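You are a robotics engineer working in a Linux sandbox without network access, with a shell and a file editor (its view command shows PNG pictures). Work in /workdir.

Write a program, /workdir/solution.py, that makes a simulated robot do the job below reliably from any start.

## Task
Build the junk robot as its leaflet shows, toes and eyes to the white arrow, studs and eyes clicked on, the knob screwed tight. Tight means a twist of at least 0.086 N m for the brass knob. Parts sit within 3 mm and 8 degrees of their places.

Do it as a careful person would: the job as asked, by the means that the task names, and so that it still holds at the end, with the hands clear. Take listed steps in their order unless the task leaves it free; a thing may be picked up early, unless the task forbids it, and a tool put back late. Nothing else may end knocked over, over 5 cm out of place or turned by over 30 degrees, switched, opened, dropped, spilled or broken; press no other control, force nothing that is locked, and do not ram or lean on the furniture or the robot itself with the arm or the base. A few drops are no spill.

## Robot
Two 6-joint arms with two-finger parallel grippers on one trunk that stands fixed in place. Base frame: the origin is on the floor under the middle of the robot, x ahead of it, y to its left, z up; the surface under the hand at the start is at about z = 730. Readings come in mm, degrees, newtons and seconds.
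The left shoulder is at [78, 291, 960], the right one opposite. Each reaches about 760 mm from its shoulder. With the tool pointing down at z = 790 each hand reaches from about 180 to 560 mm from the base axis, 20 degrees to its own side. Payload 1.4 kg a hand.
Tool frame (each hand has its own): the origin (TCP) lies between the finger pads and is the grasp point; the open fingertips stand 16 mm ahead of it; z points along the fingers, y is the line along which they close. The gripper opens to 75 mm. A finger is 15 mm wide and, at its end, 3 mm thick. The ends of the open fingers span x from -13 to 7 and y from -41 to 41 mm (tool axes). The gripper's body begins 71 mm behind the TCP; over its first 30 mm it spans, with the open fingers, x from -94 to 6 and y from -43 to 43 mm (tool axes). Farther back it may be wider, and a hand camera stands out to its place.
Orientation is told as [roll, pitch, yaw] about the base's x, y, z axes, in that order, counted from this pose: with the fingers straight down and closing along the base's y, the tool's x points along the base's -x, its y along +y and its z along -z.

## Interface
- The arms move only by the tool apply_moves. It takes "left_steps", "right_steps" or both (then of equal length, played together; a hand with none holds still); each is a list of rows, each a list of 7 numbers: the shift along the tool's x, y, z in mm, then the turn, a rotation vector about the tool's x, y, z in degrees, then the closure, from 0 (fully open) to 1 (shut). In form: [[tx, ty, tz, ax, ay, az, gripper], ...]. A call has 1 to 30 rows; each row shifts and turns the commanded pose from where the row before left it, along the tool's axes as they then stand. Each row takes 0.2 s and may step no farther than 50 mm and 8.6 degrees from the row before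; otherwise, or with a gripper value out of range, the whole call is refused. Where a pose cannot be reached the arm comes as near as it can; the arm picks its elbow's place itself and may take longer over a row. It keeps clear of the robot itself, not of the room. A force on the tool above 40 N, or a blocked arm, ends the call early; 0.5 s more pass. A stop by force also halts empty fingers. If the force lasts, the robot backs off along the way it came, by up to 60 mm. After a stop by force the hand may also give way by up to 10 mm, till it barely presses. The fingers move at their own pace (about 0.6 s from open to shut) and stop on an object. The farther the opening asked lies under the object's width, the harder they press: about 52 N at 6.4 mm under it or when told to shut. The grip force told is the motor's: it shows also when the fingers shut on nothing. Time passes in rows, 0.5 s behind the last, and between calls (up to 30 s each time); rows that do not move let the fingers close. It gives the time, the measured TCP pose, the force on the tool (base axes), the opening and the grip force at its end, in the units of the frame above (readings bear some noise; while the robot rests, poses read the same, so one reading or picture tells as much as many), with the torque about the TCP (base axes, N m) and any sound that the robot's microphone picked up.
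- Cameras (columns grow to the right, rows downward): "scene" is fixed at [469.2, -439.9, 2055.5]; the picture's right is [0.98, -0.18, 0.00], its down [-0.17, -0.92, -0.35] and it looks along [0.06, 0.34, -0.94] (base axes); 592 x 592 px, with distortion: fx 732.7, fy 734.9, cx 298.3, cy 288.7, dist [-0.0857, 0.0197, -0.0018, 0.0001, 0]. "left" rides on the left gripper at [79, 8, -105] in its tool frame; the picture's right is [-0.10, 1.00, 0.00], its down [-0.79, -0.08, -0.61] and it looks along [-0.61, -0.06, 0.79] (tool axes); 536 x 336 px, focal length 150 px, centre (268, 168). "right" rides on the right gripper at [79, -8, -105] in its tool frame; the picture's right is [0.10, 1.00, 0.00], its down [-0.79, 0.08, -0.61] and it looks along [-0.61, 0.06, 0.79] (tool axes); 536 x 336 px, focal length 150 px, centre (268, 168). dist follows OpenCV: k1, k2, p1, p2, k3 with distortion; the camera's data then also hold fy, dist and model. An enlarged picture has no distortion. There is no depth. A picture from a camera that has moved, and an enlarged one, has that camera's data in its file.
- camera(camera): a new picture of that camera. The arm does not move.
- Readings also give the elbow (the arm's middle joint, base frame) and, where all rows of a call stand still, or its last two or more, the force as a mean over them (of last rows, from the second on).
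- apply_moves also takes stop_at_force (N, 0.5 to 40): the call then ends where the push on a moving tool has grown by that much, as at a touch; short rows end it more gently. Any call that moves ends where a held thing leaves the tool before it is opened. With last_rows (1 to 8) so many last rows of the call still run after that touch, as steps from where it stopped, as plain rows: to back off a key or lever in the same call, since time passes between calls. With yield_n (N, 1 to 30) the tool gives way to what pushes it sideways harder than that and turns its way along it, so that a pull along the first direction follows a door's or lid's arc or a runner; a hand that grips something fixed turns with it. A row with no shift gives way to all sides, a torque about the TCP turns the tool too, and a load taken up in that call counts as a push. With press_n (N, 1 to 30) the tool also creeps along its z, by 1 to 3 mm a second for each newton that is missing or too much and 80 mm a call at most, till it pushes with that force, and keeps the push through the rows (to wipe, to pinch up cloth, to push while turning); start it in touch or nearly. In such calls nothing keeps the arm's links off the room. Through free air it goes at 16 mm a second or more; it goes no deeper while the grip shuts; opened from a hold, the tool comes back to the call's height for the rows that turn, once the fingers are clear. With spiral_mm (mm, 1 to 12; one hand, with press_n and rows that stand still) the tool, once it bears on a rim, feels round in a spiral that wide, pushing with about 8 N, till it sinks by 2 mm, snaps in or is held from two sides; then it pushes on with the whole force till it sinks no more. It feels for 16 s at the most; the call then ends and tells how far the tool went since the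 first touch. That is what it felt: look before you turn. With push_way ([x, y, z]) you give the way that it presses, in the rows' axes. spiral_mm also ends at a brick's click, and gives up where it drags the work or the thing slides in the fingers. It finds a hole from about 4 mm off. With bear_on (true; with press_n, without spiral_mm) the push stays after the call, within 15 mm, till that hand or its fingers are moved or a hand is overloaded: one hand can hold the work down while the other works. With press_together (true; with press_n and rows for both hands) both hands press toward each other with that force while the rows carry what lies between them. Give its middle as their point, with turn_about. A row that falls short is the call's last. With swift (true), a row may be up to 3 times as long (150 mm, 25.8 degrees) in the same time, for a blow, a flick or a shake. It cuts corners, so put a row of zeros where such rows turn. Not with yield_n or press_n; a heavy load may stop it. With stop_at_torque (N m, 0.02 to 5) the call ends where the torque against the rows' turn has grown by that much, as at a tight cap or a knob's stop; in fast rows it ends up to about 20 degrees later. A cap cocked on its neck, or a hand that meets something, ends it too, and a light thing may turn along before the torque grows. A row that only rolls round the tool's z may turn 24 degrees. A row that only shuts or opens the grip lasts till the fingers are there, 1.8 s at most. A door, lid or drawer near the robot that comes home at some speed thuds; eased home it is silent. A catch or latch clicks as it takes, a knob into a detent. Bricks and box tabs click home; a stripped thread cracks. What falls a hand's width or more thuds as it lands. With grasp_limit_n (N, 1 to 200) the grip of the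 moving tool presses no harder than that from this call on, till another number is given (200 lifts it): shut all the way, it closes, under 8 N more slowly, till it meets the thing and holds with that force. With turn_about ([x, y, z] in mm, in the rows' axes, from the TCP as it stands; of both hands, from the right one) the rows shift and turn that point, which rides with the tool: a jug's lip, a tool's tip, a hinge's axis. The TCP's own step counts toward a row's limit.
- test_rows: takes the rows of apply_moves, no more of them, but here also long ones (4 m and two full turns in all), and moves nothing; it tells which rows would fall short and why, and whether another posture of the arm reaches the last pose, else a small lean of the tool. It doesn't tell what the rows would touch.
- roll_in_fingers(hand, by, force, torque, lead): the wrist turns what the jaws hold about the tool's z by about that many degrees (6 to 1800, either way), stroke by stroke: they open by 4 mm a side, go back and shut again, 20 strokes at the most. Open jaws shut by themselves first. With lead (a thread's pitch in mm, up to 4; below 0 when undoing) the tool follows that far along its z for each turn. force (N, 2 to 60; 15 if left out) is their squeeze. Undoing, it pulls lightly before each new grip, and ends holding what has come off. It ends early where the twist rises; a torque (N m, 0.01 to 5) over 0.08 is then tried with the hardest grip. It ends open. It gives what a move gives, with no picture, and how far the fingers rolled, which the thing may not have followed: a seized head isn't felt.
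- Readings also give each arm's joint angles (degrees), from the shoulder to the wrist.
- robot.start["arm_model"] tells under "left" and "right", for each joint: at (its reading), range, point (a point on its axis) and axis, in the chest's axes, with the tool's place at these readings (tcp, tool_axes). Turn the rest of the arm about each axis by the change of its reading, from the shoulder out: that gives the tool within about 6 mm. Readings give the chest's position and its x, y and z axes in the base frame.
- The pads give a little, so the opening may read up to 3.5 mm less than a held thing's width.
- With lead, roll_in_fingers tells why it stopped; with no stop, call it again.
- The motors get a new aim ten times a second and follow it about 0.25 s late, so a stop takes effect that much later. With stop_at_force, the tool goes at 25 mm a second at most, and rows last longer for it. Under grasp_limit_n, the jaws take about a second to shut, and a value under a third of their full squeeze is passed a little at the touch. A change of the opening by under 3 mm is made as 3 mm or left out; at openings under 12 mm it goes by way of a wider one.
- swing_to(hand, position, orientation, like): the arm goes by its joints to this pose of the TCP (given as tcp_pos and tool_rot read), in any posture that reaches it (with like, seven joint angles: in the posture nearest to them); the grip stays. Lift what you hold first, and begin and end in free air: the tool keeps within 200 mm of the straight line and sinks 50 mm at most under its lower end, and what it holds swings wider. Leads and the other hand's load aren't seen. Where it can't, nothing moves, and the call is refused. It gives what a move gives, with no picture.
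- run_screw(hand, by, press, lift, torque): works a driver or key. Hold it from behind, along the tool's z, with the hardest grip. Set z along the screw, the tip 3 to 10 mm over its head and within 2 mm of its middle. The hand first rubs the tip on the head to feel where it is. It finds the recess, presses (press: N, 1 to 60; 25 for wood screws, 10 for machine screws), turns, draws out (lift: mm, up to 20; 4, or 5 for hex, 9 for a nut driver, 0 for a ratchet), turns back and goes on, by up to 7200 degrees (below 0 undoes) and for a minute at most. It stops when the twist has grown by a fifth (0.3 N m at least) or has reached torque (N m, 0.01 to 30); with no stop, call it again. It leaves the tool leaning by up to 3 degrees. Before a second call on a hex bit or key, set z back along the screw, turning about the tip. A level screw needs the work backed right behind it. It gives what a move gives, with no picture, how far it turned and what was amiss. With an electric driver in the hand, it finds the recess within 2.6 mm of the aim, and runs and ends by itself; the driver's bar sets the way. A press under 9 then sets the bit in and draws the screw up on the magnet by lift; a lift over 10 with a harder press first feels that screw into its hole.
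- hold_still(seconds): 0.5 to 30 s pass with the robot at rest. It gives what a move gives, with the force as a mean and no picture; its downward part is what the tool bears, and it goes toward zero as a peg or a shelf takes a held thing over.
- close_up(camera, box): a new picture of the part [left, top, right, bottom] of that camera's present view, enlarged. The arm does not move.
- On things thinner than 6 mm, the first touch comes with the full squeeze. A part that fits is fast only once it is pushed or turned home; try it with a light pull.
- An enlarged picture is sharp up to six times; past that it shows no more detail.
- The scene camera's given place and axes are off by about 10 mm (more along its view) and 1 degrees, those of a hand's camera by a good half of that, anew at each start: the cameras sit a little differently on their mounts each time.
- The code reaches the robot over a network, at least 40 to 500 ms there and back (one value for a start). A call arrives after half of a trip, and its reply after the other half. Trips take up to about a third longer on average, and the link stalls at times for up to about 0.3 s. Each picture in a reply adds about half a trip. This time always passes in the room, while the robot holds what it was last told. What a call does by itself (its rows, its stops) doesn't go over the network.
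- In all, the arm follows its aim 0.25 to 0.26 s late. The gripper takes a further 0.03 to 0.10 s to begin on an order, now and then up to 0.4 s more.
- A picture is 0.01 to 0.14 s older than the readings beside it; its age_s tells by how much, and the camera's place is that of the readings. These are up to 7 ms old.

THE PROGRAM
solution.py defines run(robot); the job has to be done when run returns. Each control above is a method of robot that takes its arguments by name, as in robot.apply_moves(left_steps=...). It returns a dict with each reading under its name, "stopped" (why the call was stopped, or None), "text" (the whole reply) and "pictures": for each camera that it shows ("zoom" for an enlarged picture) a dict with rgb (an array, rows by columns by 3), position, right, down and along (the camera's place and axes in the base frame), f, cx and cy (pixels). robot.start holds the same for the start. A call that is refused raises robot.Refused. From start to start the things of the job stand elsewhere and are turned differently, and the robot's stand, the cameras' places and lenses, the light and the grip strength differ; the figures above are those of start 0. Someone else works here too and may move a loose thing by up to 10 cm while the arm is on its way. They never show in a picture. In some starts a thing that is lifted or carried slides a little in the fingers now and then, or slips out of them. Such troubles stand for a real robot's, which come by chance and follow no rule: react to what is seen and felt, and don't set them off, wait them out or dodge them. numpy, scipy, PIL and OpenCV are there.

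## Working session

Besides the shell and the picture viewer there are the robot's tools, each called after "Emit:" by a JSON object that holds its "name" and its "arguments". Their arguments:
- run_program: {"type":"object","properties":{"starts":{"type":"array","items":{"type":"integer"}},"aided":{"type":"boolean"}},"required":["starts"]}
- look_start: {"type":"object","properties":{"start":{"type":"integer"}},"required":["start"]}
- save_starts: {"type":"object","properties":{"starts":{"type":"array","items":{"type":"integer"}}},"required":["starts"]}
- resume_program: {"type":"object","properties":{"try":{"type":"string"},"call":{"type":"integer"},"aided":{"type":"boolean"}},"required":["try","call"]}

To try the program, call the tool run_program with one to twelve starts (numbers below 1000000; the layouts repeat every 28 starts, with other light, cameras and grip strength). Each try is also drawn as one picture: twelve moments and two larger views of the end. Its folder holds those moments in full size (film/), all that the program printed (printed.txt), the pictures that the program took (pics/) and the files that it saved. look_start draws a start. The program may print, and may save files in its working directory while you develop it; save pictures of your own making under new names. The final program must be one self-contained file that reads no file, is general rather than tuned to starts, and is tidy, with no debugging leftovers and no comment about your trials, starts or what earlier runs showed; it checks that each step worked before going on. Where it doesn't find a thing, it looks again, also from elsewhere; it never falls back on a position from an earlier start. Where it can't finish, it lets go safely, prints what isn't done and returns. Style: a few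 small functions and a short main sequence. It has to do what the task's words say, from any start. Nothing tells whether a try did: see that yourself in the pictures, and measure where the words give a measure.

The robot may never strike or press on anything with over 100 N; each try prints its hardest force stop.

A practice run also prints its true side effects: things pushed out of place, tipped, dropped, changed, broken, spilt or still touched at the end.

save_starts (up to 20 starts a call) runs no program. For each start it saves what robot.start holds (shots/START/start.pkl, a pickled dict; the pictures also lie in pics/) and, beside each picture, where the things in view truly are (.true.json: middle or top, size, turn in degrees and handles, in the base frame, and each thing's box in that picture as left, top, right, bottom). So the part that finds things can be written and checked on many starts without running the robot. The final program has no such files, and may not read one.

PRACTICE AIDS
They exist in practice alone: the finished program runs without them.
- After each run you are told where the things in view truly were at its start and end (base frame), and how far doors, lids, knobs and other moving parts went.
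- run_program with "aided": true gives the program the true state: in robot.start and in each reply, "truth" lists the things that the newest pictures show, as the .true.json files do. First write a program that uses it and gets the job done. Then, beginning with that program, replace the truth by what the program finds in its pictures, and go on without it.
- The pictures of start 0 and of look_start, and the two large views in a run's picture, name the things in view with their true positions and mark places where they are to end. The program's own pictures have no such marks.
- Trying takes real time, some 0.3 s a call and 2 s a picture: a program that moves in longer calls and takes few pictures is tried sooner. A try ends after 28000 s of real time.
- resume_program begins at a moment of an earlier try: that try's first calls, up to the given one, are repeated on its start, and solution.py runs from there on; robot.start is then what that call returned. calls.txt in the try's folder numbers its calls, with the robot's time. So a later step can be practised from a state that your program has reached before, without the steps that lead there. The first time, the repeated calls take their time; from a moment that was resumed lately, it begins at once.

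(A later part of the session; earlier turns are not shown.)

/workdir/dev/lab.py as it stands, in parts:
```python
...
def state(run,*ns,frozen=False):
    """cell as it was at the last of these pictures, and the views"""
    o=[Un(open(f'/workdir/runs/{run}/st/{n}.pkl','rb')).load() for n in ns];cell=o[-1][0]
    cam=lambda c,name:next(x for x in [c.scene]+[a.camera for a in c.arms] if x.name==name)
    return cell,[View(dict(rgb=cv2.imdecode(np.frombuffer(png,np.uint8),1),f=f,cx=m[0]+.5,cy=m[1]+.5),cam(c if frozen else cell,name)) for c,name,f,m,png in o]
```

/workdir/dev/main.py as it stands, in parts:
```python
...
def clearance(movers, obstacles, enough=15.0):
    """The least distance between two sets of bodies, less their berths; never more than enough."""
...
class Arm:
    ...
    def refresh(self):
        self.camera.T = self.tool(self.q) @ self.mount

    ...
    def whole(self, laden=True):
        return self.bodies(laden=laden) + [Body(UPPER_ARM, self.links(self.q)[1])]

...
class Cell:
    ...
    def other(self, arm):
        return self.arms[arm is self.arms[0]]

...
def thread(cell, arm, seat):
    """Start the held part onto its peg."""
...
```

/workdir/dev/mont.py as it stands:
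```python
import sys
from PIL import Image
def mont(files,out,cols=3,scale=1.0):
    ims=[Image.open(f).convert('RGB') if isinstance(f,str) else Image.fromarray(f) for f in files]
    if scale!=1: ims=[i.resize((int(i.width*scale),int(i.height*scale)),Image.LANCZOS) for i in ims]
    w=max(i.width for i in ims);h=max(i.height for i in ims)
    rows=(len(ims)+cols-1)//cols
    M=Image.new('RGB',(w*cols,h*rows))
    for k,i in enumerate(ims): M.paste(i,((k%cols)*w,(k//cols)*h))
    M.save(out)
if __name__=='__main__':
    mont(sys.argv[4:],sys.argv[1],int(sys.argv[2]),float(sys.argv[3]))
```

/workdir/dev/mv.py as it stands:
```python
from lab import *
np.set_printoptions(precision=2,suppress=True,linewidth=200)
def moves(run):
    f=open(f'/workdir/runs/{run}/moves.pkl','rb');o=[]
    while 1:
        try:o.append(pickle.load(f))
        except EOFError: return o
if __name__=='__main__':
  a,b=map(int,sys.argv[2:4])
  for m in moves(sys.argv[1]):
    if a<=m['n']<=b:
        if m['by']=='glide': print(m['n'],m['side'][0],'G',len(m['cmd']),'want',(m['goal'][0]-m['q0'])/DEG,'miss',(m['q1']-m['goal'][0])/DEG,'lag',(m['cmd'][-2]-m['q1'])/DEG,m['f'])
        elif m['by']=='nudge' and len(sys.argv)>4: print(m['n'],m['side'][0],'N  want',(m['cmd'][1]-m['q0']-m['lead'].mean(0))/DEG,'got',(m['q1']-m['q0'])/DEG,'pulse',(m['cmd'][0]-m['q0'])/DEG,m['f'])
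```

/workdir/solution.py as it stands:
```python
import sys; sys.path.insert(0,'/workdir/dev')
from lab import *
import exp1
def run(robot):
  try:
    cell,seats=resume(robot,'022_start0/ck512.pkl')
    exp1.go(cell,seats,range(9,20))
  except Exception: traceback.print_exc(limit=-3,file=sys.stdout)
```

Emit:
{"name": "resume_program", "arguments": {"try": "022_start0", "call": 512}}

```text
start 0: the program ran to its end; ended at 1205 s after 216 calls; force stops 0; side effects: figure arm1 is still touched; picture: runs/025_start0/film.png
truly, at the start (base frame, mm): iron stand middle [527.0, 32.0, 791.0], turned -45.0 degrees; copper shoe middle [354.0, 74.0, 748.0], turned 114.0 degrees; red cotton reel middle [620.0, -73.0, 758.0], turned -46.0 degrees; china bead middle [343.0, -118.0, 737.0], turned -143.0 degrees; copper shoe middle [319.0, -8.0, 748.0], turned -26.0 degrees; red cotton reel middle [400.0, -66.0, 758.0], turned 38.0 degrees; china bead middle [450.0, -124.0, 749.0], turned -87.0 degrees; tea tin middle [414.0, 258.0, 824.0], turned 136.0 degrees; spring arm middle [553.0, -69.0, 748.0], turned 131.0 degrees; spring arm middle [739.0, -52.0, 748.0], turned -161.0 degrees; red cog middle [395.0, 45.0, 748.0], turned 138.0 degrees; collar cog middle [426.0, 122.0, 748.0], turned -45.0 degrees; spice tin middle [660.0, 7.0, 760.0], turned -45.0 degrees; bell dome middle [370.0, 175.0, 753.0], turned -45.0 degrees; blue bead middle [482.0, 124.0, 749.0], turned -31.0 degrees; shoulder stud middle [269.0, 78.0, 748.0], turned -45.0 degrees
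truly, at the end (base frame, mm): iron stand middle [529.0, 38.0, 791.0], turned -74.0 degrees; copper shoe middle [524.0, 16.0, 764.0], turned -74.0 degrees; red cotton reel middle [535.0, 19.0, 786.0], turned -49.0 degrees; china bead middle [524.0, 56.0, 809.0], turned -143.0 degrees; copper shoe middle [513.0, 53.0, 764.0], turned -75.0 degrees; red cotton reel middle [524.0, 56.0, 786.0], turned 23.0 degrees; china bead middle [534.0, 19.0, 809.0], turned -103.0 degrees; tea tin middle [523.0, 35.0, 898.0], turned -75.0 degrees; spring arm middle [519.0, 79.0, 831.0], turned -165.0 degrees; spring arm middle [392.0, -37.0, 772.0], turned -6.0 degrees; red cog middle [502.0, 30.0, 857.0], turned 105.0 degrees; collar cog middle [426.0, 122.0, 748.0], turned -45.0 degrees; spice tin middle [660.0, 7.0, 760.0], turned -45.0 degrees; blue bead middle [482.0, 124.0, 749.0], turned -31.0 degrees; shoulder stud middle [269.0, 78.0, 748.0], turned -45.0 degrees; shoulder stud middle [441.0, -47.0, 748.0], turned 44.0 degrees
 -0.   -0.31]
#664   trim 1 [ 0.08  0.75 -0.65]
#665   down [ 5.26  1.31 -5.7 ] [ 0.7 -0.1 -0.4]
#667   drawn [ 4.87 -0.75 -6.86] [-0.7 -0.8 -0.9]
#685 found spring arm 0.49 [639.34 -89.26 748.1 ] 0.0 False
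#692   tried 25 [(' arm', 0.55, 1), (' arm', 0.55, 1), (' arm', 0.55, 178), (' arm', 0.55, 178), (' arm', 0.37, 165), (' arm', 0.34, 90)]
#692 examined spring arm 0.55 [638.08 -89.1  749.12] [-1.26  0.16  1.02]
#692   plan 3.96
#692 take spring arm right lean 45.0 [638.08 -89.1  748.1 ]
#696   sees 0.53 0.83 [-0.14 -0.25  0.    0.    0.    0.07]
#698   sees 0.5 0.75 [ 0.55 -0.79 -0.   -0.   -0.   -0.47]
#701   trim 2 [0.07 0.74 0.13]
#702   gap 16.4 17.4 [ 4.   1.2 -0.6]
#704   hold 1 0.53 [ 0.77 -0.05 -1.55  2.19  0.29  0.7 ]
#708   hold 1 0.58 [ 0.05 -0.47 -0.06  0.31 -0.24  0.69]
#709   laid [ 0.64 -1.31 -0.73 -0.16  0.08 -0.21] [-1.3 -0.3 -0.2]
#712   sees 0.51 0.79 [-0.12  0.3  -0.   -0.   -0.    1.43]
#712   plan 1.31
#712 take spring arm right lean -15.0 [383.87 -35.48 748.1 ]
#716   sees 0.37 0.91 [-1.15  0.89 -0.   -0.   -0.   -1.54]
#718   sees 0.38 0.89 [-0.32 -0.1  -0.   -0.   -0.   -0.05]
#724   trim 5 [ 0.55 -0.99  0.02]
#725   gap 16.5 17.4 [ 1.9  2.6 -0.5]
#727   hold 5 0.39 [ 0.53 -0.09 -1.86 -1.78 -6.18  0.87]
#727   mounting inf None
TROUBLE the spring arm cannot be seated as it is held
Traceback (most recent call last):
  File "/workdir/dev/main.py", line 1947, in mount
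    put_on(cell, fetch(cell, seat), seat)
    ~~~~~~^^^^^^^^^^^^^^^^^^^^^^^^^^^^^^^
  File "/workdir/dev/main.py", line 1888, in put_on
    release = bring(cell, grip, seat)
  File "/workdir/dev/main.py", line 1776, in bring
    raise Trouble(f"the {part.shape.name} cannot be seated as it is held")
main.Trouble: the spring arm cannot be seated as it is held

During handling of the above exception, another exception occurred:

Traceback (most recent call last):
  File "/workdir/dev/exp1.py", line 31, in go
    except (Trouble,TypeError) as t: print('TROUBLE',t);recover(cell,seats[n].kind)
                                                        ~~~~~~~^^^^^^^^^^^^^^^^^^^^
  File "/workdir/dev/main.py", line 1966, in recover
    lay_down(cell, arm, way_aside(cell, arm.held, [(0, Grip(arm, inv(arm.hold), arm.gap))])[1])
                        ~~~~~~~~~^^^^^^^^^^^^^^^^^^^^^^^^^^^^^^^^^^^^^^^^^^^^^^^^^^^^^^^^^^
  File "/workdir/dev/main.py", line 1392, in way_aside
    raise Trouble(f"no free place for the {part.shape.name}")
main.Trouble: no free place for the spring arm
```

```bash
cd /workdir/runs/025_start0; grep -vE "sees|trim [0-9]|hold 1|plan|mounting" printed.txt | cut -c1-125 | head -150
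```

```text
#512   best turn 0.42 0.0
#512 take red cog left lean 30.0 [386.67  44.85 748.1 ]
#524   gap 14.7 16 [-0.1 -1.1 -0.6]
#535   work [0.52 0.69] [ 1.05 -3.92 11.46] [-0.28  0.29  0.21] [-0.9  1.1  0.9]
#542   work [0.52 0.7 ] [ 2.47  0.47 10.89] [ 0.36 -0.37  0.5 ] [-0.1  0.  -1.1]
#545   work [0.52 0.69] [-0.06  0.39 -5.9 ] [ 0.55 -0.59  3.01] [-0.5 -1.6 -1.2]
#548   work [0.48 0.66] [  0.59   0.01 -14.73] [ 0.13 -0.14 -0.55] [ 1.4 -3.4 -0.7]
#555   seat 0.51 [ 0.1  -0.44  0.32] [ -0.     0.13 -32.26]
== ckpt 555 clock 870 cpu 5 real 97
#555   best turn 1.99 10.0
#555 turn stand left 10.0 10.0
#566   gap 45.4 45.8 [ 0.4 -0.2 -0.3]
#570 take spring arm right lean 30.0 [541.77 -71.05 748.1 ]
#581   gap 16.5 17.4 [ 0.4  0.  -0.9]
#592   work [0.54 0.7 ] [ 0.42 -6.47  9.62] [0.45 0.58 0.22] [-0.4 -1.3 -1.6]
#596   work [0.53 0.69] [-2.3   0.48  9.79] [0.37 0.47 0.11] [ 0.3 -1.9 -0.5]
#599   work [0.53 0.66] [ 0.38  0.34 -4.36] [ 0.22  0.29 -0.93] [ 0.7  2.3 -0.3]
#602   work [0.43 0.52] [ -0.53  -0.25 -19.74] [-0.14 -0.18  0.94] [ 1.   4.3 -1. ]
#609   seat 0.4 [-0.22 -0.43  0.53] [ 0.04 -0.48 -0.48]
== ckpt 609 clock 971 cpu 26 real 273
#609   best turn 2.22 -40.0
#609 turn stand left -40.0 -40.0
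#620   gap 45.4 45.8 [-0.6  0.2 -0.1]
#624 drag spring arm right [720.85 -66.61 765.31] [645.95 -93.61 765.31] [ 17.85  79.92 -44.78  -3.81  -5.06  69.88]
#631   down [ 3.51  1.26 -4.75] [-2.7 -0.2 -0.2]
#633   drawn [ 6.38  1.83 -4.76] [-1.  -0.6  0. ]
#650 found spring arm 0.48 [656.81 -86.03 748.1 ] 0.0 False
#658   tried 29 [(' arm', 0.53, 0), (' arm', 0.53, 0), (' arm', 0.52, 2), (' arm', 0.52, 177), (' arm', 0.42, 175), (' arm', 
#658 examined spring arm 0.53 [656.38 -86.4  748.24] [-0.42 -0.36  0.14]
#658 drag spring arm right [651.93 -93.42 767.45] [628.07 -85.82 767.45] [ 19.73  63.71 -21.88  -3.42   2.01  -8.39]
#665   down [ 5.26  1.31 -5.7 ] [ 0.7 -0.1 -0.4]
#667   drawn [ 4.87 -0.75 -6.86] [-0.7 -0.8 -0.9]
#685 found spring arm 0.49 [639.34 -89.26 748.1 ] 0.0 False
#692   tried 25 [(' arm', 0.55, 1), (' arm', 0.55, 1), (' arm', 0.55, 178), (' arm', 0.55, 178), (' arm', 0.37, 165), (' arm'
#692 examined spring arm 0.55 [638.08 -89.1  749.12] [-1.26  0.16  1.02]
#692 take spring arm right lean 45.0 [638.08 -89.1  748.1 ]
#702   gap 16.4 17.4 [ 4.   1.2 -0.6]
#709   laid [ 0.64 -1.31 -0.73 -0.16  0.08 -0.21] [-1.3 -0.3 -0.2]
#712 take spring arm right lean -15.0 [383.87 -35.48 748.1 ]
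#725   gap 16.5 17.4 [ 1.9  2.6 -0.5]
#727   hold 5 0.39 [ 0.53 -0.09 -1.86 -1.78 -6.18  0.87]
TROUBLE the spring arm cannot be seated as it is held
Traceback (most recent call last):
  File "/workdir/dev/main.py", line 1947, in mount
    put_on(cell, fetch(cell, seat), seat)
    ~~~~~~^^^^^^^^^^^^^^^^^^^^^^^^^^^^^^^
  File "/workdir/dev/main.py", line 1888, in put_on
    release = bring(cell, grip, seat)
  File "/workdir/dev/main.py", line 1776, in bring
    raise Trouble(f"the {part.shape.name} cannot be seated as it is held")
main.Trouble: the spring arm cannot be seated as it is held

During handling of the above exception, another exception occurred:

Traceback (most recent call last):
  File "/workdir/dev/exp1.py", line 31, in go
    except (Trouble,TypeError) as t: print('TROUBLE',t);recover(cell,seats[n].kind)
                                                        ~~~~~~~^^^^^^^^^^^^^^^^^^^^
  File "/workdir/dev/main.py", line 1966, in recover
    lay_down(cell, arm, way_aside(cell, arm.held, [(0, Grip(arm, inv(arm.hold), arm.gap))])[1])
                        ~~~~~~~~~^^^^^^^^^^^^^^^^^^^^^^^^^^^^^^^^^^^^^^^^^^^^^^^^^^^^^^^^^^
  File "/workdir/dev/main.py", line 1392, in way_aside
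    raise Trouble(f"no free place for the {part.shape.name}")
main.Trouble: no free place for the spring arm
```

```bash
cd /workdir; sed -i 's/range(9,20)/range(12,20)/' solution.py; cd runs/025_start0; python3 ../../dev/mont.py /tmp/m.png 2 0.6 ov/0602_work.jpg ov/0609_seat.jpg ov/0704_hold.jpg ov/0716_see.jpg ov/0718_see.jpg ov/0727_hold.jpg
```

```text
(no output)
```

View /tmp/m.png

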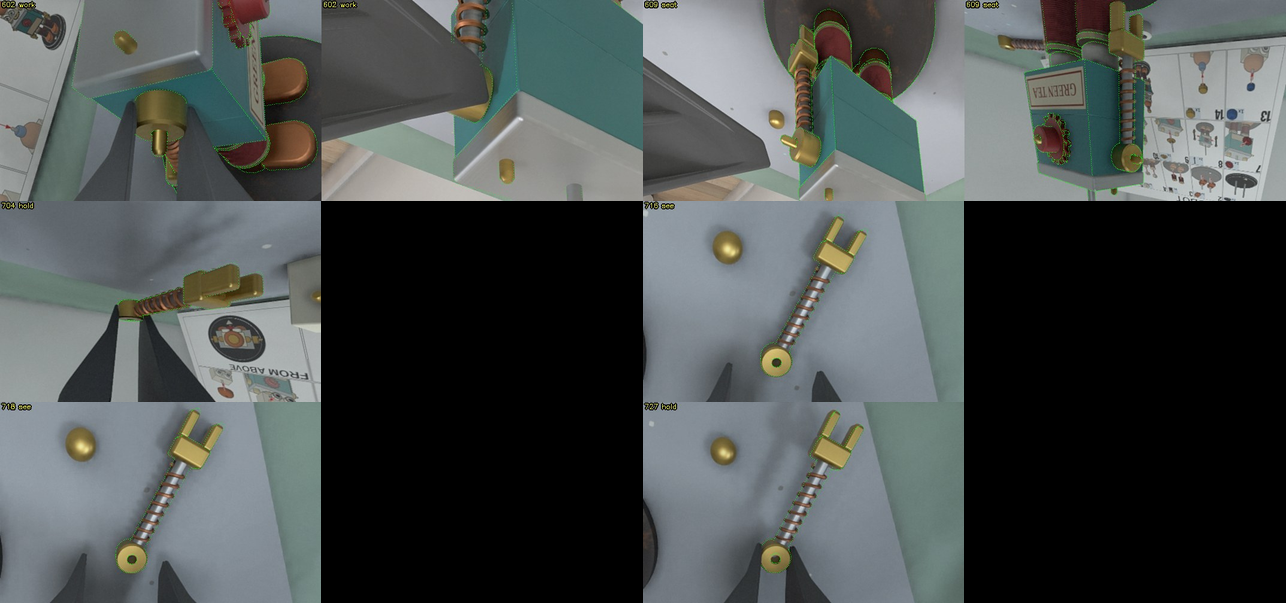

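Emit:
{"name": "resume_program", "arguments": {"try": "022_start0", "call": 512}}

```text
start 0: the program ran to its end; ended at 1695 s after 609 calls; force stops 0; side effects: none; picture: runs/026_start0/film.png
truly, at the start (base frame, mm): iron stand middle [527.0, 32.0, 791.0], turned -45.0 degrees; copper shoe middle [354.0, 74.0, 748.0], turned 114.0 degrees; red cotton reel middle [620.0, -73.0, 758.0], turned -46.0 degrees; china bead middle [343.0, -118.0, 737.0], turned -143.0 degrees; copper shoe middle [319.0, -8.0, 748.0], turned -26.0 degrees; red cotton reel middle [400.0, -66.0, 758.0], turned 38.0 degrees; china bead middle [450.0, -124.0, 749.0], turned -87.0 degrees; tea tin middle [414.0, 258.0, 824.0], turned 136.0 degrees; spring arm middle [553.0, -69.0, 748.0], turned 131.0 degrees; spring arm middle [739.0, -52.0, 748.0], turned -161.0 degrees; red cog middle [395.0, 45.0, 748.0], turned 138.0 degrees; collar cog middle [426.0, 122.0, 748.0], turned -45.0 degrees; spice tin middle [660.0, 7.0, 760.0], turned -45.0 degrees; bell dome middle [370.0, 175.0, 753.0], turned -45.0 degrees; blue bead middle [482.0, 124.0, 749.0], turned -31.0 degrees; shoulder stud middle [269.0, 78.0, 748.0], turned -45.0 degrees
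truly, at the end (base frame, mm): iron stand middle [530.0, 30.0, 791.0], turned -38.0 degrees; copper shoe middle [539.0, 9.0, 764.0], turned -38.0 degrees; red cotton reel middle [546.0, 18.0, 786.0], turned -13.0 degrees; copper shoe middle [508.0, 33.0, 764.0], turned -39.0 degrees; red cotton reel middle [516.0, 41.0, 786.0], turned 58.0 degrees; tea tin middle [527.0, 24.0, 898.0], turned -38.0 degrees; spring arm middle [553.0, -69.0, 748.0], turned 131.0 degrees; spring arm middle [739.0, -52.0, 748.0], turned -161.0 degrees; spice tin middle [528.0, 30.0, 916.0], turned -87.0 degrees; bell dome middle [531.0, 30.0, 945.0], turned -54.0 degrees; blue bead middle [532.0, 30.0, 963.0], turned -10.0 degrees; shoulder stud middle [441.0, -47.0, 748.0], turned 44.0 degrees; button eye middle [508.0, 42.0, 921.0], turned 93.0 degrees; button eye middle [333.0, 52.0, 747.0], turned 74.0 degrees; brass knob middle [531.0, 30.0, 987.0], turned 136.0 degrees; grey project board middle [502.0, 7.0, 736.0], turned -45.0 degrees
   -0.    0.01]
#919   trim 12 [-0.16 -0.34  0.07]
#920   gap 17.6 19 [-0.9  0.2  0.3]
#922   hold 1 0.59 [ 0.17 -0.57 -0.34  0.3  -0.12  0.06]
#922   mounting 0.17 0.0
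#926   hold 1 0.67 [-0.33  0.06  0.44  0.19  0.16  0.19]
#930   work [0.6  0.51] [ 1.3  -1.33  9.49] [ 0.5  -0.12 -0.  ] [ 0.6  0.  -0.6]
#936   trim 6 [-0.1   0.07  0.06]
#938   work [0.61 0.51] [-0.24 -0.18  8.99] [ 1.06 -0.24 -0.01] [1.1 0.  0.7]
#938   trim 0 [-0.15  0.23 -0.49]
#941   work [0.67 0.62] [ 0.22 -0.19 -7.2 ] [ 1.91  1.64 -0.01] [-1.1  0.   0. ]
#944   work [0.42 0.38] [ -0.1    0.09 -23.83] [-0.04 -0.84 -0.  ] [ 1.9 -1.4  1.6]
#953   seat 0.46 [0.04 0.06 0.5 ] [-0.32 -0.87 58.98]
== ckpt 953 clock 1455 cpu 41 real 983
#953   plan 0.62
#953 take brass knob right lean 45.0 [ 585.59 -183.96  753.05]
#957   sees 0.45 0.91 [-1.65 -0.69  0.    0.   -0.   -0.44]
#959   sees 0.45 0.9 [ 0.31 -0.53 -0.    0.   -0.   -0.33]
#962   trim 2 [ 0.13 -0.67  0.09]
#963   gap 24.5 25.5 [ 0.8  0.4 -0.3]
#965   hold 5 0.49 [-0.41 -0.01 -0.27  0.13 -3.8   1.51]
#965   mounting 0.51 0.0
#969   hold 5 0.43 [-0.17  0.03  0.36 -0.55  0.03 -1.63]
#973   work [0.47 0.27] [-0.16  6.9  17.74] [-0.45 -0.82  0.  ] [-3.2 -2.  -1.8]
#987   trim failed [-1.59 -1.09 -6.98]
#989   work [0.47 0.29] [ 0.33 -1.8  20.56] [-1.73  2.55  0.02] [-2.8 -1.1 -0.7]
#992   work [0.47 0.27] [ 0.24 -2.29  7.82] [-0.65  1.78  0.  ] [-0.3 -1.4 -0.3]
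#993   trim 1 [-0.36 -0.11 -1.34]
#995   work [0.47 0.29] [-0.36 -0.09  9.07] [-0.86  1.23  0.01] [-2.7 -1.6 -2. ]
#999   trim 4 [ 0.    0.37 -0.87]
#1001   work [0.46 0.2 ] [-0.03 -0.47  9.62] [-1.18  1.08  0.01] [-2.8 -2.9 -2.2]
#1001   trim 0 [-0.18 -0.01 -0.56]
#1004   work [0.54 0.09] [-0.26 -0.14 -2.87] [-1.94  2.82  0.02] [-2.1 -1.5 -1. ]
#1007   work [0.54 0.12] [-0.28  0.06 -3.88] [-0.06  0.04  0.  ] [-0.3 -0.3  0.8]
#1010   work [0.49 0.07] [-0.47  0.13 -3.91] [ 0.27 -1.71 -0.01] [-3.8 -1.8 -1.3]
#1016   seat 0.12 [-0.23  0.03  1.77] [-0.29 -1.24 41.45]
#1020   seat 0.29 [-0.01 -0.45  6.42] [ 1.72 -0.95 45.7 ]
TROUBLE the brass knob is not on its peg
#1034 found spring arm 0.53 [729.83 -57.41 748.1 ] 0.0 True
TROUBLE no brass knob is in sight
== ckpt 1121 clock 1694 cpu 74 real 1282
Traceback (most recent call last):
  File "solution.py", line 7, in run
    exp1.go(cell,seats,range(12,20))
    ~~~~~~~^^^^^^^^^^^^^^^^^^^^^^^^^
  File "/workdir/dev/exp1.py", line 30, in go
    try: mount(cell,seats[n]);break
                    ~~~~~^^^
IndexError: list index out of range
```

```bash
cd /workdir/runs/026_start0; grep -vE "sees|trim [0-9]|hold 1|plan|mounting" printed.txt | cut -c1-110 | awk '{n=substr($1,2)+0} n<900'  | head -100
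```

```text
#512 take collar cog left lean 37.5 [419.35 122.64 748.1 ]
#520   gap 14.6 16 [-0.2  0.1  0.8]
#531   work [0.51 0.56] [ 1.26 -0.19 14.83] [-0.99 -0.81  0.  ] [-3.8  1.  -2.3]
#536   work [0.49 0.55] [ 0.28 -1.55 13.9 ] [-1.07 -0.3   0.  ] [ 1.5 -0.9  0.8]
#540   work [0.51 0.56] [-1.21 -0.45 13.85] [-0.76 -0.49  0.  ] [-2.2  1.3 -2.4]
#543   work [0.55 0.61] [ 0.33 -0.09 -7.57] [0.95 1.5  0.  ] [-1.8  1.3 -1.4]
#546   work [0.5  0.61] [  0.19   0.09 -91.39] [ 0.02 -0.07  0.  ] [-0.2 -1.   0.2]
#555   seat 0.45 [0.24 0.23 0.07] [ 0.01 -0.06 29.37]
== ckpt 555 clock 874 cpu 4 real 79
#555 take spice tin right lean 52.5 [651.79   2.69 760.1 ]
#564   gap 49.4 50 [-1.  -0.4 -1.1]
#575   work [0.71 0.56] [ 0.48 -2.17  4.13] [-0.71  0.54  0.  ] [-2.4 -1.5 -2.9]
#581   work [0.71 0.54] [-1.58  0.18  5.97] [0.   0.39 0.  ] [ 0.8  0.  -0.5]
#584   work [0.7  0.56] [-0.39  0.07  5.9 ] [-0.23  0.31  0.  ] [ 0.6  0.  -0.4]
#587   work [0.71 0.71] [ -0.1   -0.05 -11.01] [-1.05  1.69  0.01] [-2.8 -1.4 -1.6]
#590   work [0.72 0.59] [  0.51   0.09 -80.95] [ 0.91  0.27 -0.01] [1.  1.5 0. ]
#599   seat 0.61 [ 0.35 -0.37  0.33] [ 0.36  0.07 -0.67]
== ckpt 599 clock 936 cpu 7 real 172
#599 take eye left lean 37.5 [616.76  80.59 747.45]
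#610   gap 17.6 19 [ 1.1 -0.6  0.1]
#612   hold 5 0.4 [-1.43 -0.02  0.64 -0.03 -1.1   0.36]
#622   work [0.47 0.69] [ 0.57 -1.51 12.25] [ 0.36 -0.38  0.02] [ 0.9 -0.3 -0.3]
#627   work [0.56 0.69] [ 2.42  0.67 12.61] [ 0.43 -0.45  0.3 ] [ 0.4 -0.4 -0.3]
#632   work [0.56 0.69] [ 2.83  0.18 12.96] [ 0.15 -0.15  0.33] [0.  0.7 0.6]
#635   work [0.49 0.66] [-0.66  0.13 -4.69] [ 0.45 -0.47  5.15] [-1.5  0.5  0.7]
#643   seat 0.39 [-0.14 -0.36  2.14] [  0.29  -0.18 -27.63]
#652 SOUND heard: snap
#652   pinch left 0.52 45.2
#659   seat 0.39 [-0.11  0.02  0.95] [  0.34  -0.04 -25.97]
#668   pinch left 0.34 45.4
#676   seat 0.31 [-0.3   0.32  1.45] [  0.3   -1.4  -29.21]
#680   seat 0.31 [-0.3   0.32  1.45] [  0.3   -1.4  -29.21]
TROUBLE the eye is not on its peg
#704 found eye 0.36 [683.35 148.72 735.45] 0.0 False
#708   tried 49 [('eye', 0.39, 31), ('eye', 0.39, 154), ('eye', 0.38, 152), ('eye', 0.36, 155), ('eye', 0.35, 
#708 examined eye 0.39 [687.03 142.75 732.74] [ 3.68 -5.97 -2.71]
#708 take eye right lean 0.0 [ 500.52 -200.71  747.45]
#718   gap 17.6 19 [ 2.4  0.5 -1. ]
#724   laid [-0.47 -0.26 -1.87 -0.05  0.18  0.08] [-0.8 -0.1 -0.4]
#727 take eye left lean 22.5 [339.28 -24.35 747.45]
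#739   gap 17.8 19 [-1.   1.   0.6]
#750   work [0.5  0.14] [ 0.89 -4.7  11.08] [-0.8   0.84 -1.24] [ 0.8 -1.7 -1.3]
#758   work [0.52 0.09] [ 1.06 -2.87  9.95] [-0.86  0.87 -2.28] [-0.4  2.3 -0.3]
#761   work [0.53 0.03] [ 0.09  1.9  12.2 ] [-0.1   0.09  1.27] [0.3 1.2 0.8]
#770 SOUND left hand out of reach, approached as far as the arm can: row 1 (row 1: the arm would meet the othe
TROUBLE the left arm falls short
#777   laid [-1.1   1.07 -1.04  0.49  0.3  -0.22] [ 1.  -0.7  2.9]
== ckpt 794 clock 1232 cpu 28 real 608
#794 take eye left lean 0.0 [287.97 100.79 747.45]
#803   gap 17.8 19 [-0.7  0.1 -0.8]
#813   work [0.56 0.  ] [  1.17 -19.84   0.46] [ 0.    0.31 -0.37] [-0.1  0.2 -0.5]
#815 SOUND left hand out of reach, approached as far as the arm can: row 28 (row 28: the arm would meet the ot
TROUBLE the left arm falls short
#823   laid [ 3.22 -1.54  1.57 -0.43 -0.65  0.01] [ 0.5 -0.8 -0.6]
TROUBLE Value after * must be an iterable, not NoneType
== ckpt 850 clock 1312 cpu 34 real 696
#850 take bell dome left lean 37.5 [363.55 175.88 753.1 ]
#859   gap 42.1 44 [ 2.  -0.1  0.4]
#866 gone spring arm [729.7 -57.3 748.1]
#869   work [0.46 0.47] [ 1.39  0.99 14.43] [-0.13 -0.06  0.  ] [ 1.5 -0.4  1.1]
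#883   work [0.46 0.49] [-0.76 -1.22 15.15] [-0.4   0.72  0.  ] [-2.7  1.2 -2.6]
#886   work [0.47 0.48] [-0.89 -0.28 15.04] [-0.19  0.58  0.  ] [ 0.8 -0.5  0.3]
#889   work [0.64 0.56] [ 0.12 -0.02 -6.37] [0.93 2.38 0.01] [-2.5  1.5 -0.5]
#892   work [0.64 0.09] [  0.85   0.14 -46.36] [ 0.08 -0.07 -0.  ] [ 2.6 -1.5  1.9]
== ckpt 900 clock 1386 cpu 37 real 798
== ckpt 953 clock 1455 cpu 41 real 983
TROUBLE the brass knob is not on its peg
TROUBLE no brass knob is in sight
== ckpt 1121 clock 1694 cpu 74 real 1282
Traceback (most recent call last):
  File "solution.py", line 7, in run
    exp1.go(cell,seats,range(12,20))
    ~~~~~~~^^^^^^^^^^^^^^^^^^^^^^^^^
  File "/workdir/dev/exp1.py", line 30, in go
    try: mount(cell,seats[n]);break
                    ~~~~~^^^
IndexError: list index out of range
```

```bash
cd /workdir/runs/026_start0; python3 ../../dev/mont.py /tmp/m.png 2 0.7 ov/0635_work.jpg ov/0643_seat.jpg ov/0659_seat.jpg ov/0676_seat.jpg ov/0750_work.jpg ov/0761_work.jpg ov/1010_work.jpg ov/1020_seat.jpg; awk '{n=substr($1,2)+0} n>642 && n<680' printed.txt | cut -c1-120
```

```text
#643   seat 0.39 [-0.14 -0.36  2.14] [  0.29  -0.18 -27.63]
#648   sees 0.66 0.71 [ 0.03 -0.01  0.25  0.01 -0.01  0.35]
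#650   sees 0.57 0.58 [ 0.03 -0.02  0.01  0.03 -0.01  0.05]
#651   trim 0 [ 0.06 -0.07 -0.15]
#652 SOUND heard: snap
#652   pinch left 0.52 45.2
#659   seat 0.39 [-0.11  0.02  0.95] [  0.34  -0.04 -25.97]
#663   sees 0.63 0.72 [-0.06 -0.09  0.04  0.04 -0.04  0.73]
#665   sees 0.65 0.58 [ 0.07 -0.    0.07  0.    0.04  0.29]
#667   trim 1 [ 0.19 -0.04  0.69]
#668   pinch left 0.34 45.4
#676   seat 0.31 [-0.3   0.32  1.45] [  0.3   -1.4  -29.21]
```

View /tmp/m.png

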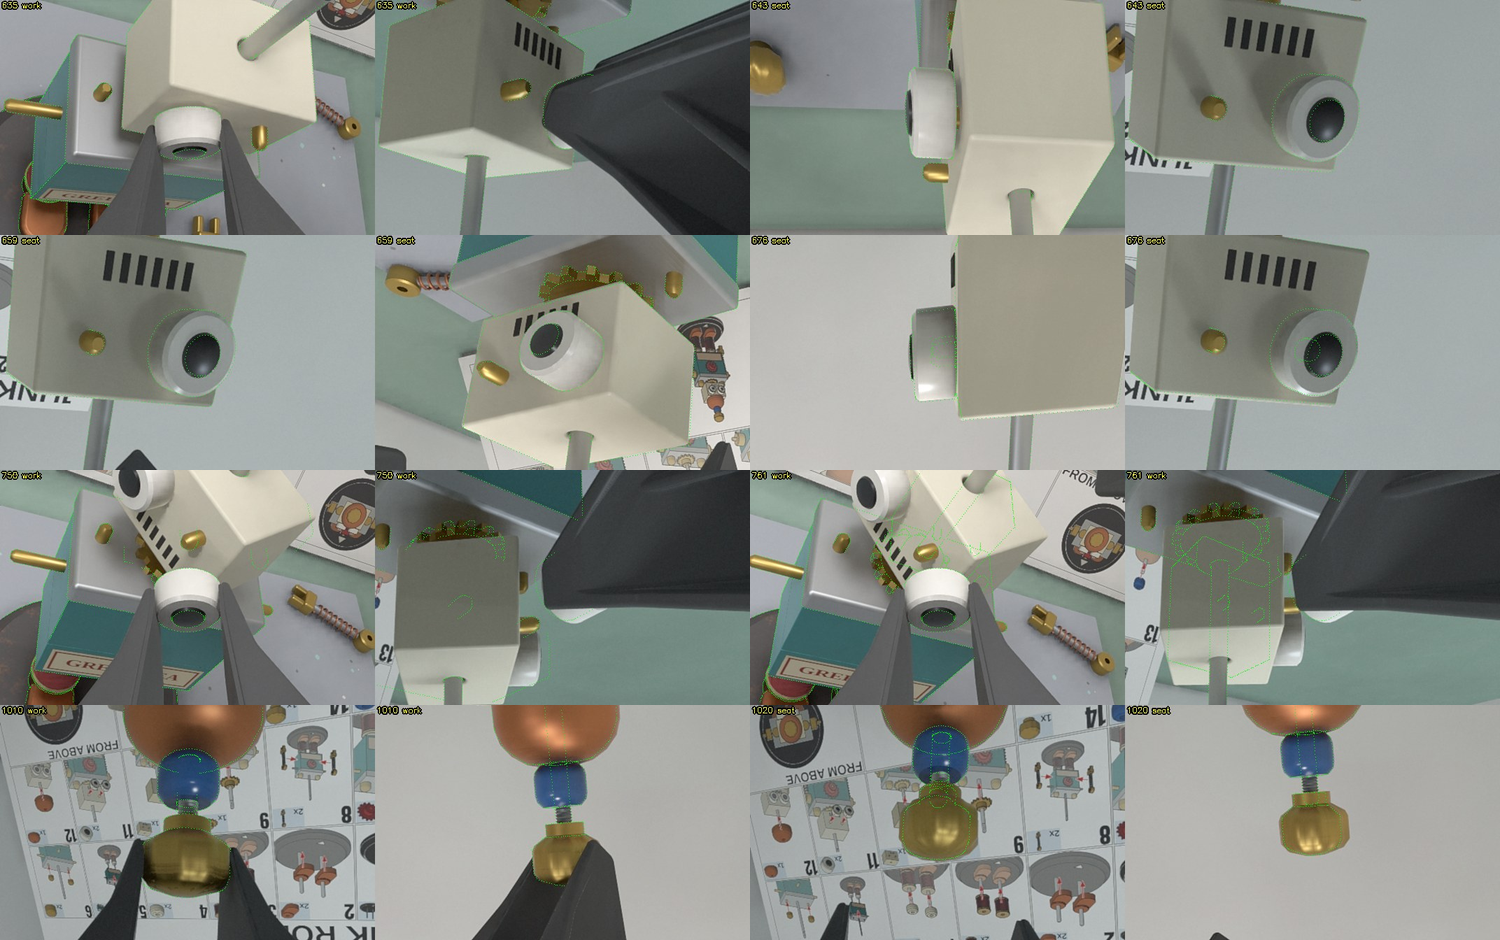

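```bash
cd /workdir/dev
cat > t_.py <<'E'
from mv import *
for n in (546,643,676,750,1020):
    cell,v=state('026_start0',n)
    print(n,[f'{abs(p.T[:3,:3].T@p.T[:3,:3]-EYE).max():.0e}' for p in (cell.tin,cell.head,cell.arms[0].camera,cell.arms[1].camera)])
for run,a,b in (('026_start0',761,770),('026_start0',813,815),('022_start5',115,120)):
    cell,v=state(run,a)
    for m in moves(run):
        if a<m['n']<=b+3:
            arm=cell.arms[m['side']=='right'];arm.q=m['q0'] if m['n']>b else m['q1'];arm.refresh()
            print(m['n'],m['side'],m['by'],[round(clearance([x],cell.other(arm).whole(),200)) for x in arm.whole()])
            if m['n']>b: break
E
python3 t_.py; tail -22 ../runs/022_start5/printed.txt | head -8; sed -n 114,121p ../runs/022_start5/calls.txt;python3 mv.py 022_start5 114 121
```

```text
546 ['8e-13', '1e-16', '9e-15', '5e-15']
643 ['6e-10', '2e-05', '8e-15', '1e-14']
676 ['6e-10', '2e-03', '3e-14', '1e-14']
750 ['6e-10', '2e-03', '3e-14', '1e-14']
1020 ['7e-02', '1e+00', '8e-14', '4e-14']
762 left nudge [32, 41, 30, 45, 49, 32, 25, 50, 189]
763 left nudge [31, 42, 29, 44, 49, 33, 22, 48, 188]
764 left nudge [33, 44, 27, 43, 50, 35, 19, 46, 188]
765 left nudge [34, 47, 26, 42, 50, 37, 16, 45, 188]
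766 left nudge [35, 48, 26, 40, 51, 39, 13, 44, 189]
767 left nudge [35, 47, 25, 39, 50, 39, 12, 42, 189]
768 left nudge [36, 46, 26, 38, 50, 40, 11, 42, 189]
769 left nudge [37, 48, 26, 38, 50, 41, 11, 41, 189]
772 left grip [37, 49, 27, 38, 50, 42, 10, 41, 189]
817 left grip [96, 83, -5, 49, 80, 148, -8, 29, 200]
117 left glide [200, 132, 112, 158, 177, 73, 31, 56]
#97   tried 17 [('shoe', 0.6, 0), ('shoe', 0.6, 0), ('shoe', 0.6, 0), ('shoe', 0.51, 176), ('shoe', 0.51, 176), ('shoe', 0.35, 9)]
#97 examined copper shoe 0.6 [365.53 -10.14 747.23] [-0.32  0.4  -0.92]
#103   tried 36 [('bead', 0.48, 90), ('bead', 0.48, 90), ('bead', 0.48, 90), ('bead', 0.48, 90), ('bead', 0.47, 89), ('bead', 0.47, 90)]
#103 examined china bead 0.48 [321.69 -69.49 741.39] [-0.54  0.13  0.44]
#109   tried 21 [(' tin', 0.57, 0), (' tin', 0.55, 0), (' tin', 0.43, 2), (' tin', 0.19, 11), (' tin', 0.16, 22), (' tin', 0.12, 8)]
#109 examined tea tin 0.57 [376.51 279.2  821.58] [ 2.52 -0.8  -2.62]
#115   tried 14 [(' cog', 0.62, 0), (' cog', 0.62, 0), (' cog', 0.61, 0), (' cog', 0.61, 0), (' cog', 0.61, 0), (' cog', 0.36, 173)]
#115 examined red cog 0.62 [238.39  44.14 748.31] [-0.19 -0.02  0.21]
114 196.7 s close_up
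115 197.0 s close_up
116 206.3 s apply_moves
117 208.0 s apply_moves
118 208.1 s close_up
119 208.4 s close_up
120 211.2 s apply_moves
121 212.0 s swing_to
117 l G 36 want [-38.96  61.66 -89.05  -0.68  22.99 -40.57] miss [-0.22  0.2  -0.95  0.39 -0.29  0.4 ] lag [-0.12  0.62 -0.51 -1.21 -0.94  0.71] [ 2.7 -0.7  0.4]
```

```bash
cd /workdir; ls; ls dev dev/src; wc -l dev/src/*; cat solution.py; cat dev/sol_pipeline.py
```

```text
dev
pics
runs
shots
solution.py
start0
tmp
dev:
__pycache__
aid.py
an1.py
an10.py
an2.py
an3.py
an4.py
an5.py
an6.py
an7.py
an8.py
an9.py
build.sh
col.py
dv.py
e_.py
ed.py
exp1.py
fit0.py
k2.py
kin.py
lab.py
lint.py
main.py
models.py
mont.py
mv.py
plot.py
rough.py
sh_all.py
sh_big.py
sh_finger.py
sh_x.py
show.py
smoke.py
sol_pipeline.py
src
stiff.py
t1.py
t2.py
t3.py
t4.py
t5.py
t_.py
t_exam.py
t_feas.py
t_find.py
t_plan.py
t_yaw.py

dev/src:
1_geo.py
2_shape.py
3_parts.py
4_vision.py
6_arm.py
7_cell.py
8_find.py
9a_plan.py
9b_skill.py
9c_seat.py
9d_job.py
   86 dev/src/1_geo.py
  127 dev/src/2_shape.py
  104 dev/src/3_parts.py
  179 dev/src/4_vision.py
  262 dev/src/6_arm.py
  219 dev/src/7_cell.py
  202 dev/src/8_find.py
  306 dev/src/9a_plan.py
  242 dev/src/9b_skill.py
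  239 dev/src/9c_seat.py
   26 dev/src/9d_job.py
 1992 total
import sys; sys.path.insert(0,'/workdir/dev')
from lab import *
import exp1
def run(robot):
  try:
    cell,seats=resume(robot,'022_start0/ck512.pkl')
    exp1.go(cell,seats,range(12,20))
  except Exception: traceback.print_exc(limit=-3,file=sys.stdout)
import sys; sys.path.insert(0,'/workdir/dev')
from lab import *
def run(robot):
  try:
    cell=get_ready(begin(robot));seats=leaflet(cell);ckpt(cell,seats)
    w=wrap(heading(cell.arms[1].shoulder-cell.stand.centre)-heading(-cell.stand.T[:,1]));turn_stand(cell,w*(abs(w)>.3))
    for s in seats[:7]:
        persist(cell,s.kind,mount,s);ckpt(cell,seats)
  except Exception: traceback.print_exc(limit=-4,file=sys.stdout)
  print(' '*1500)
```

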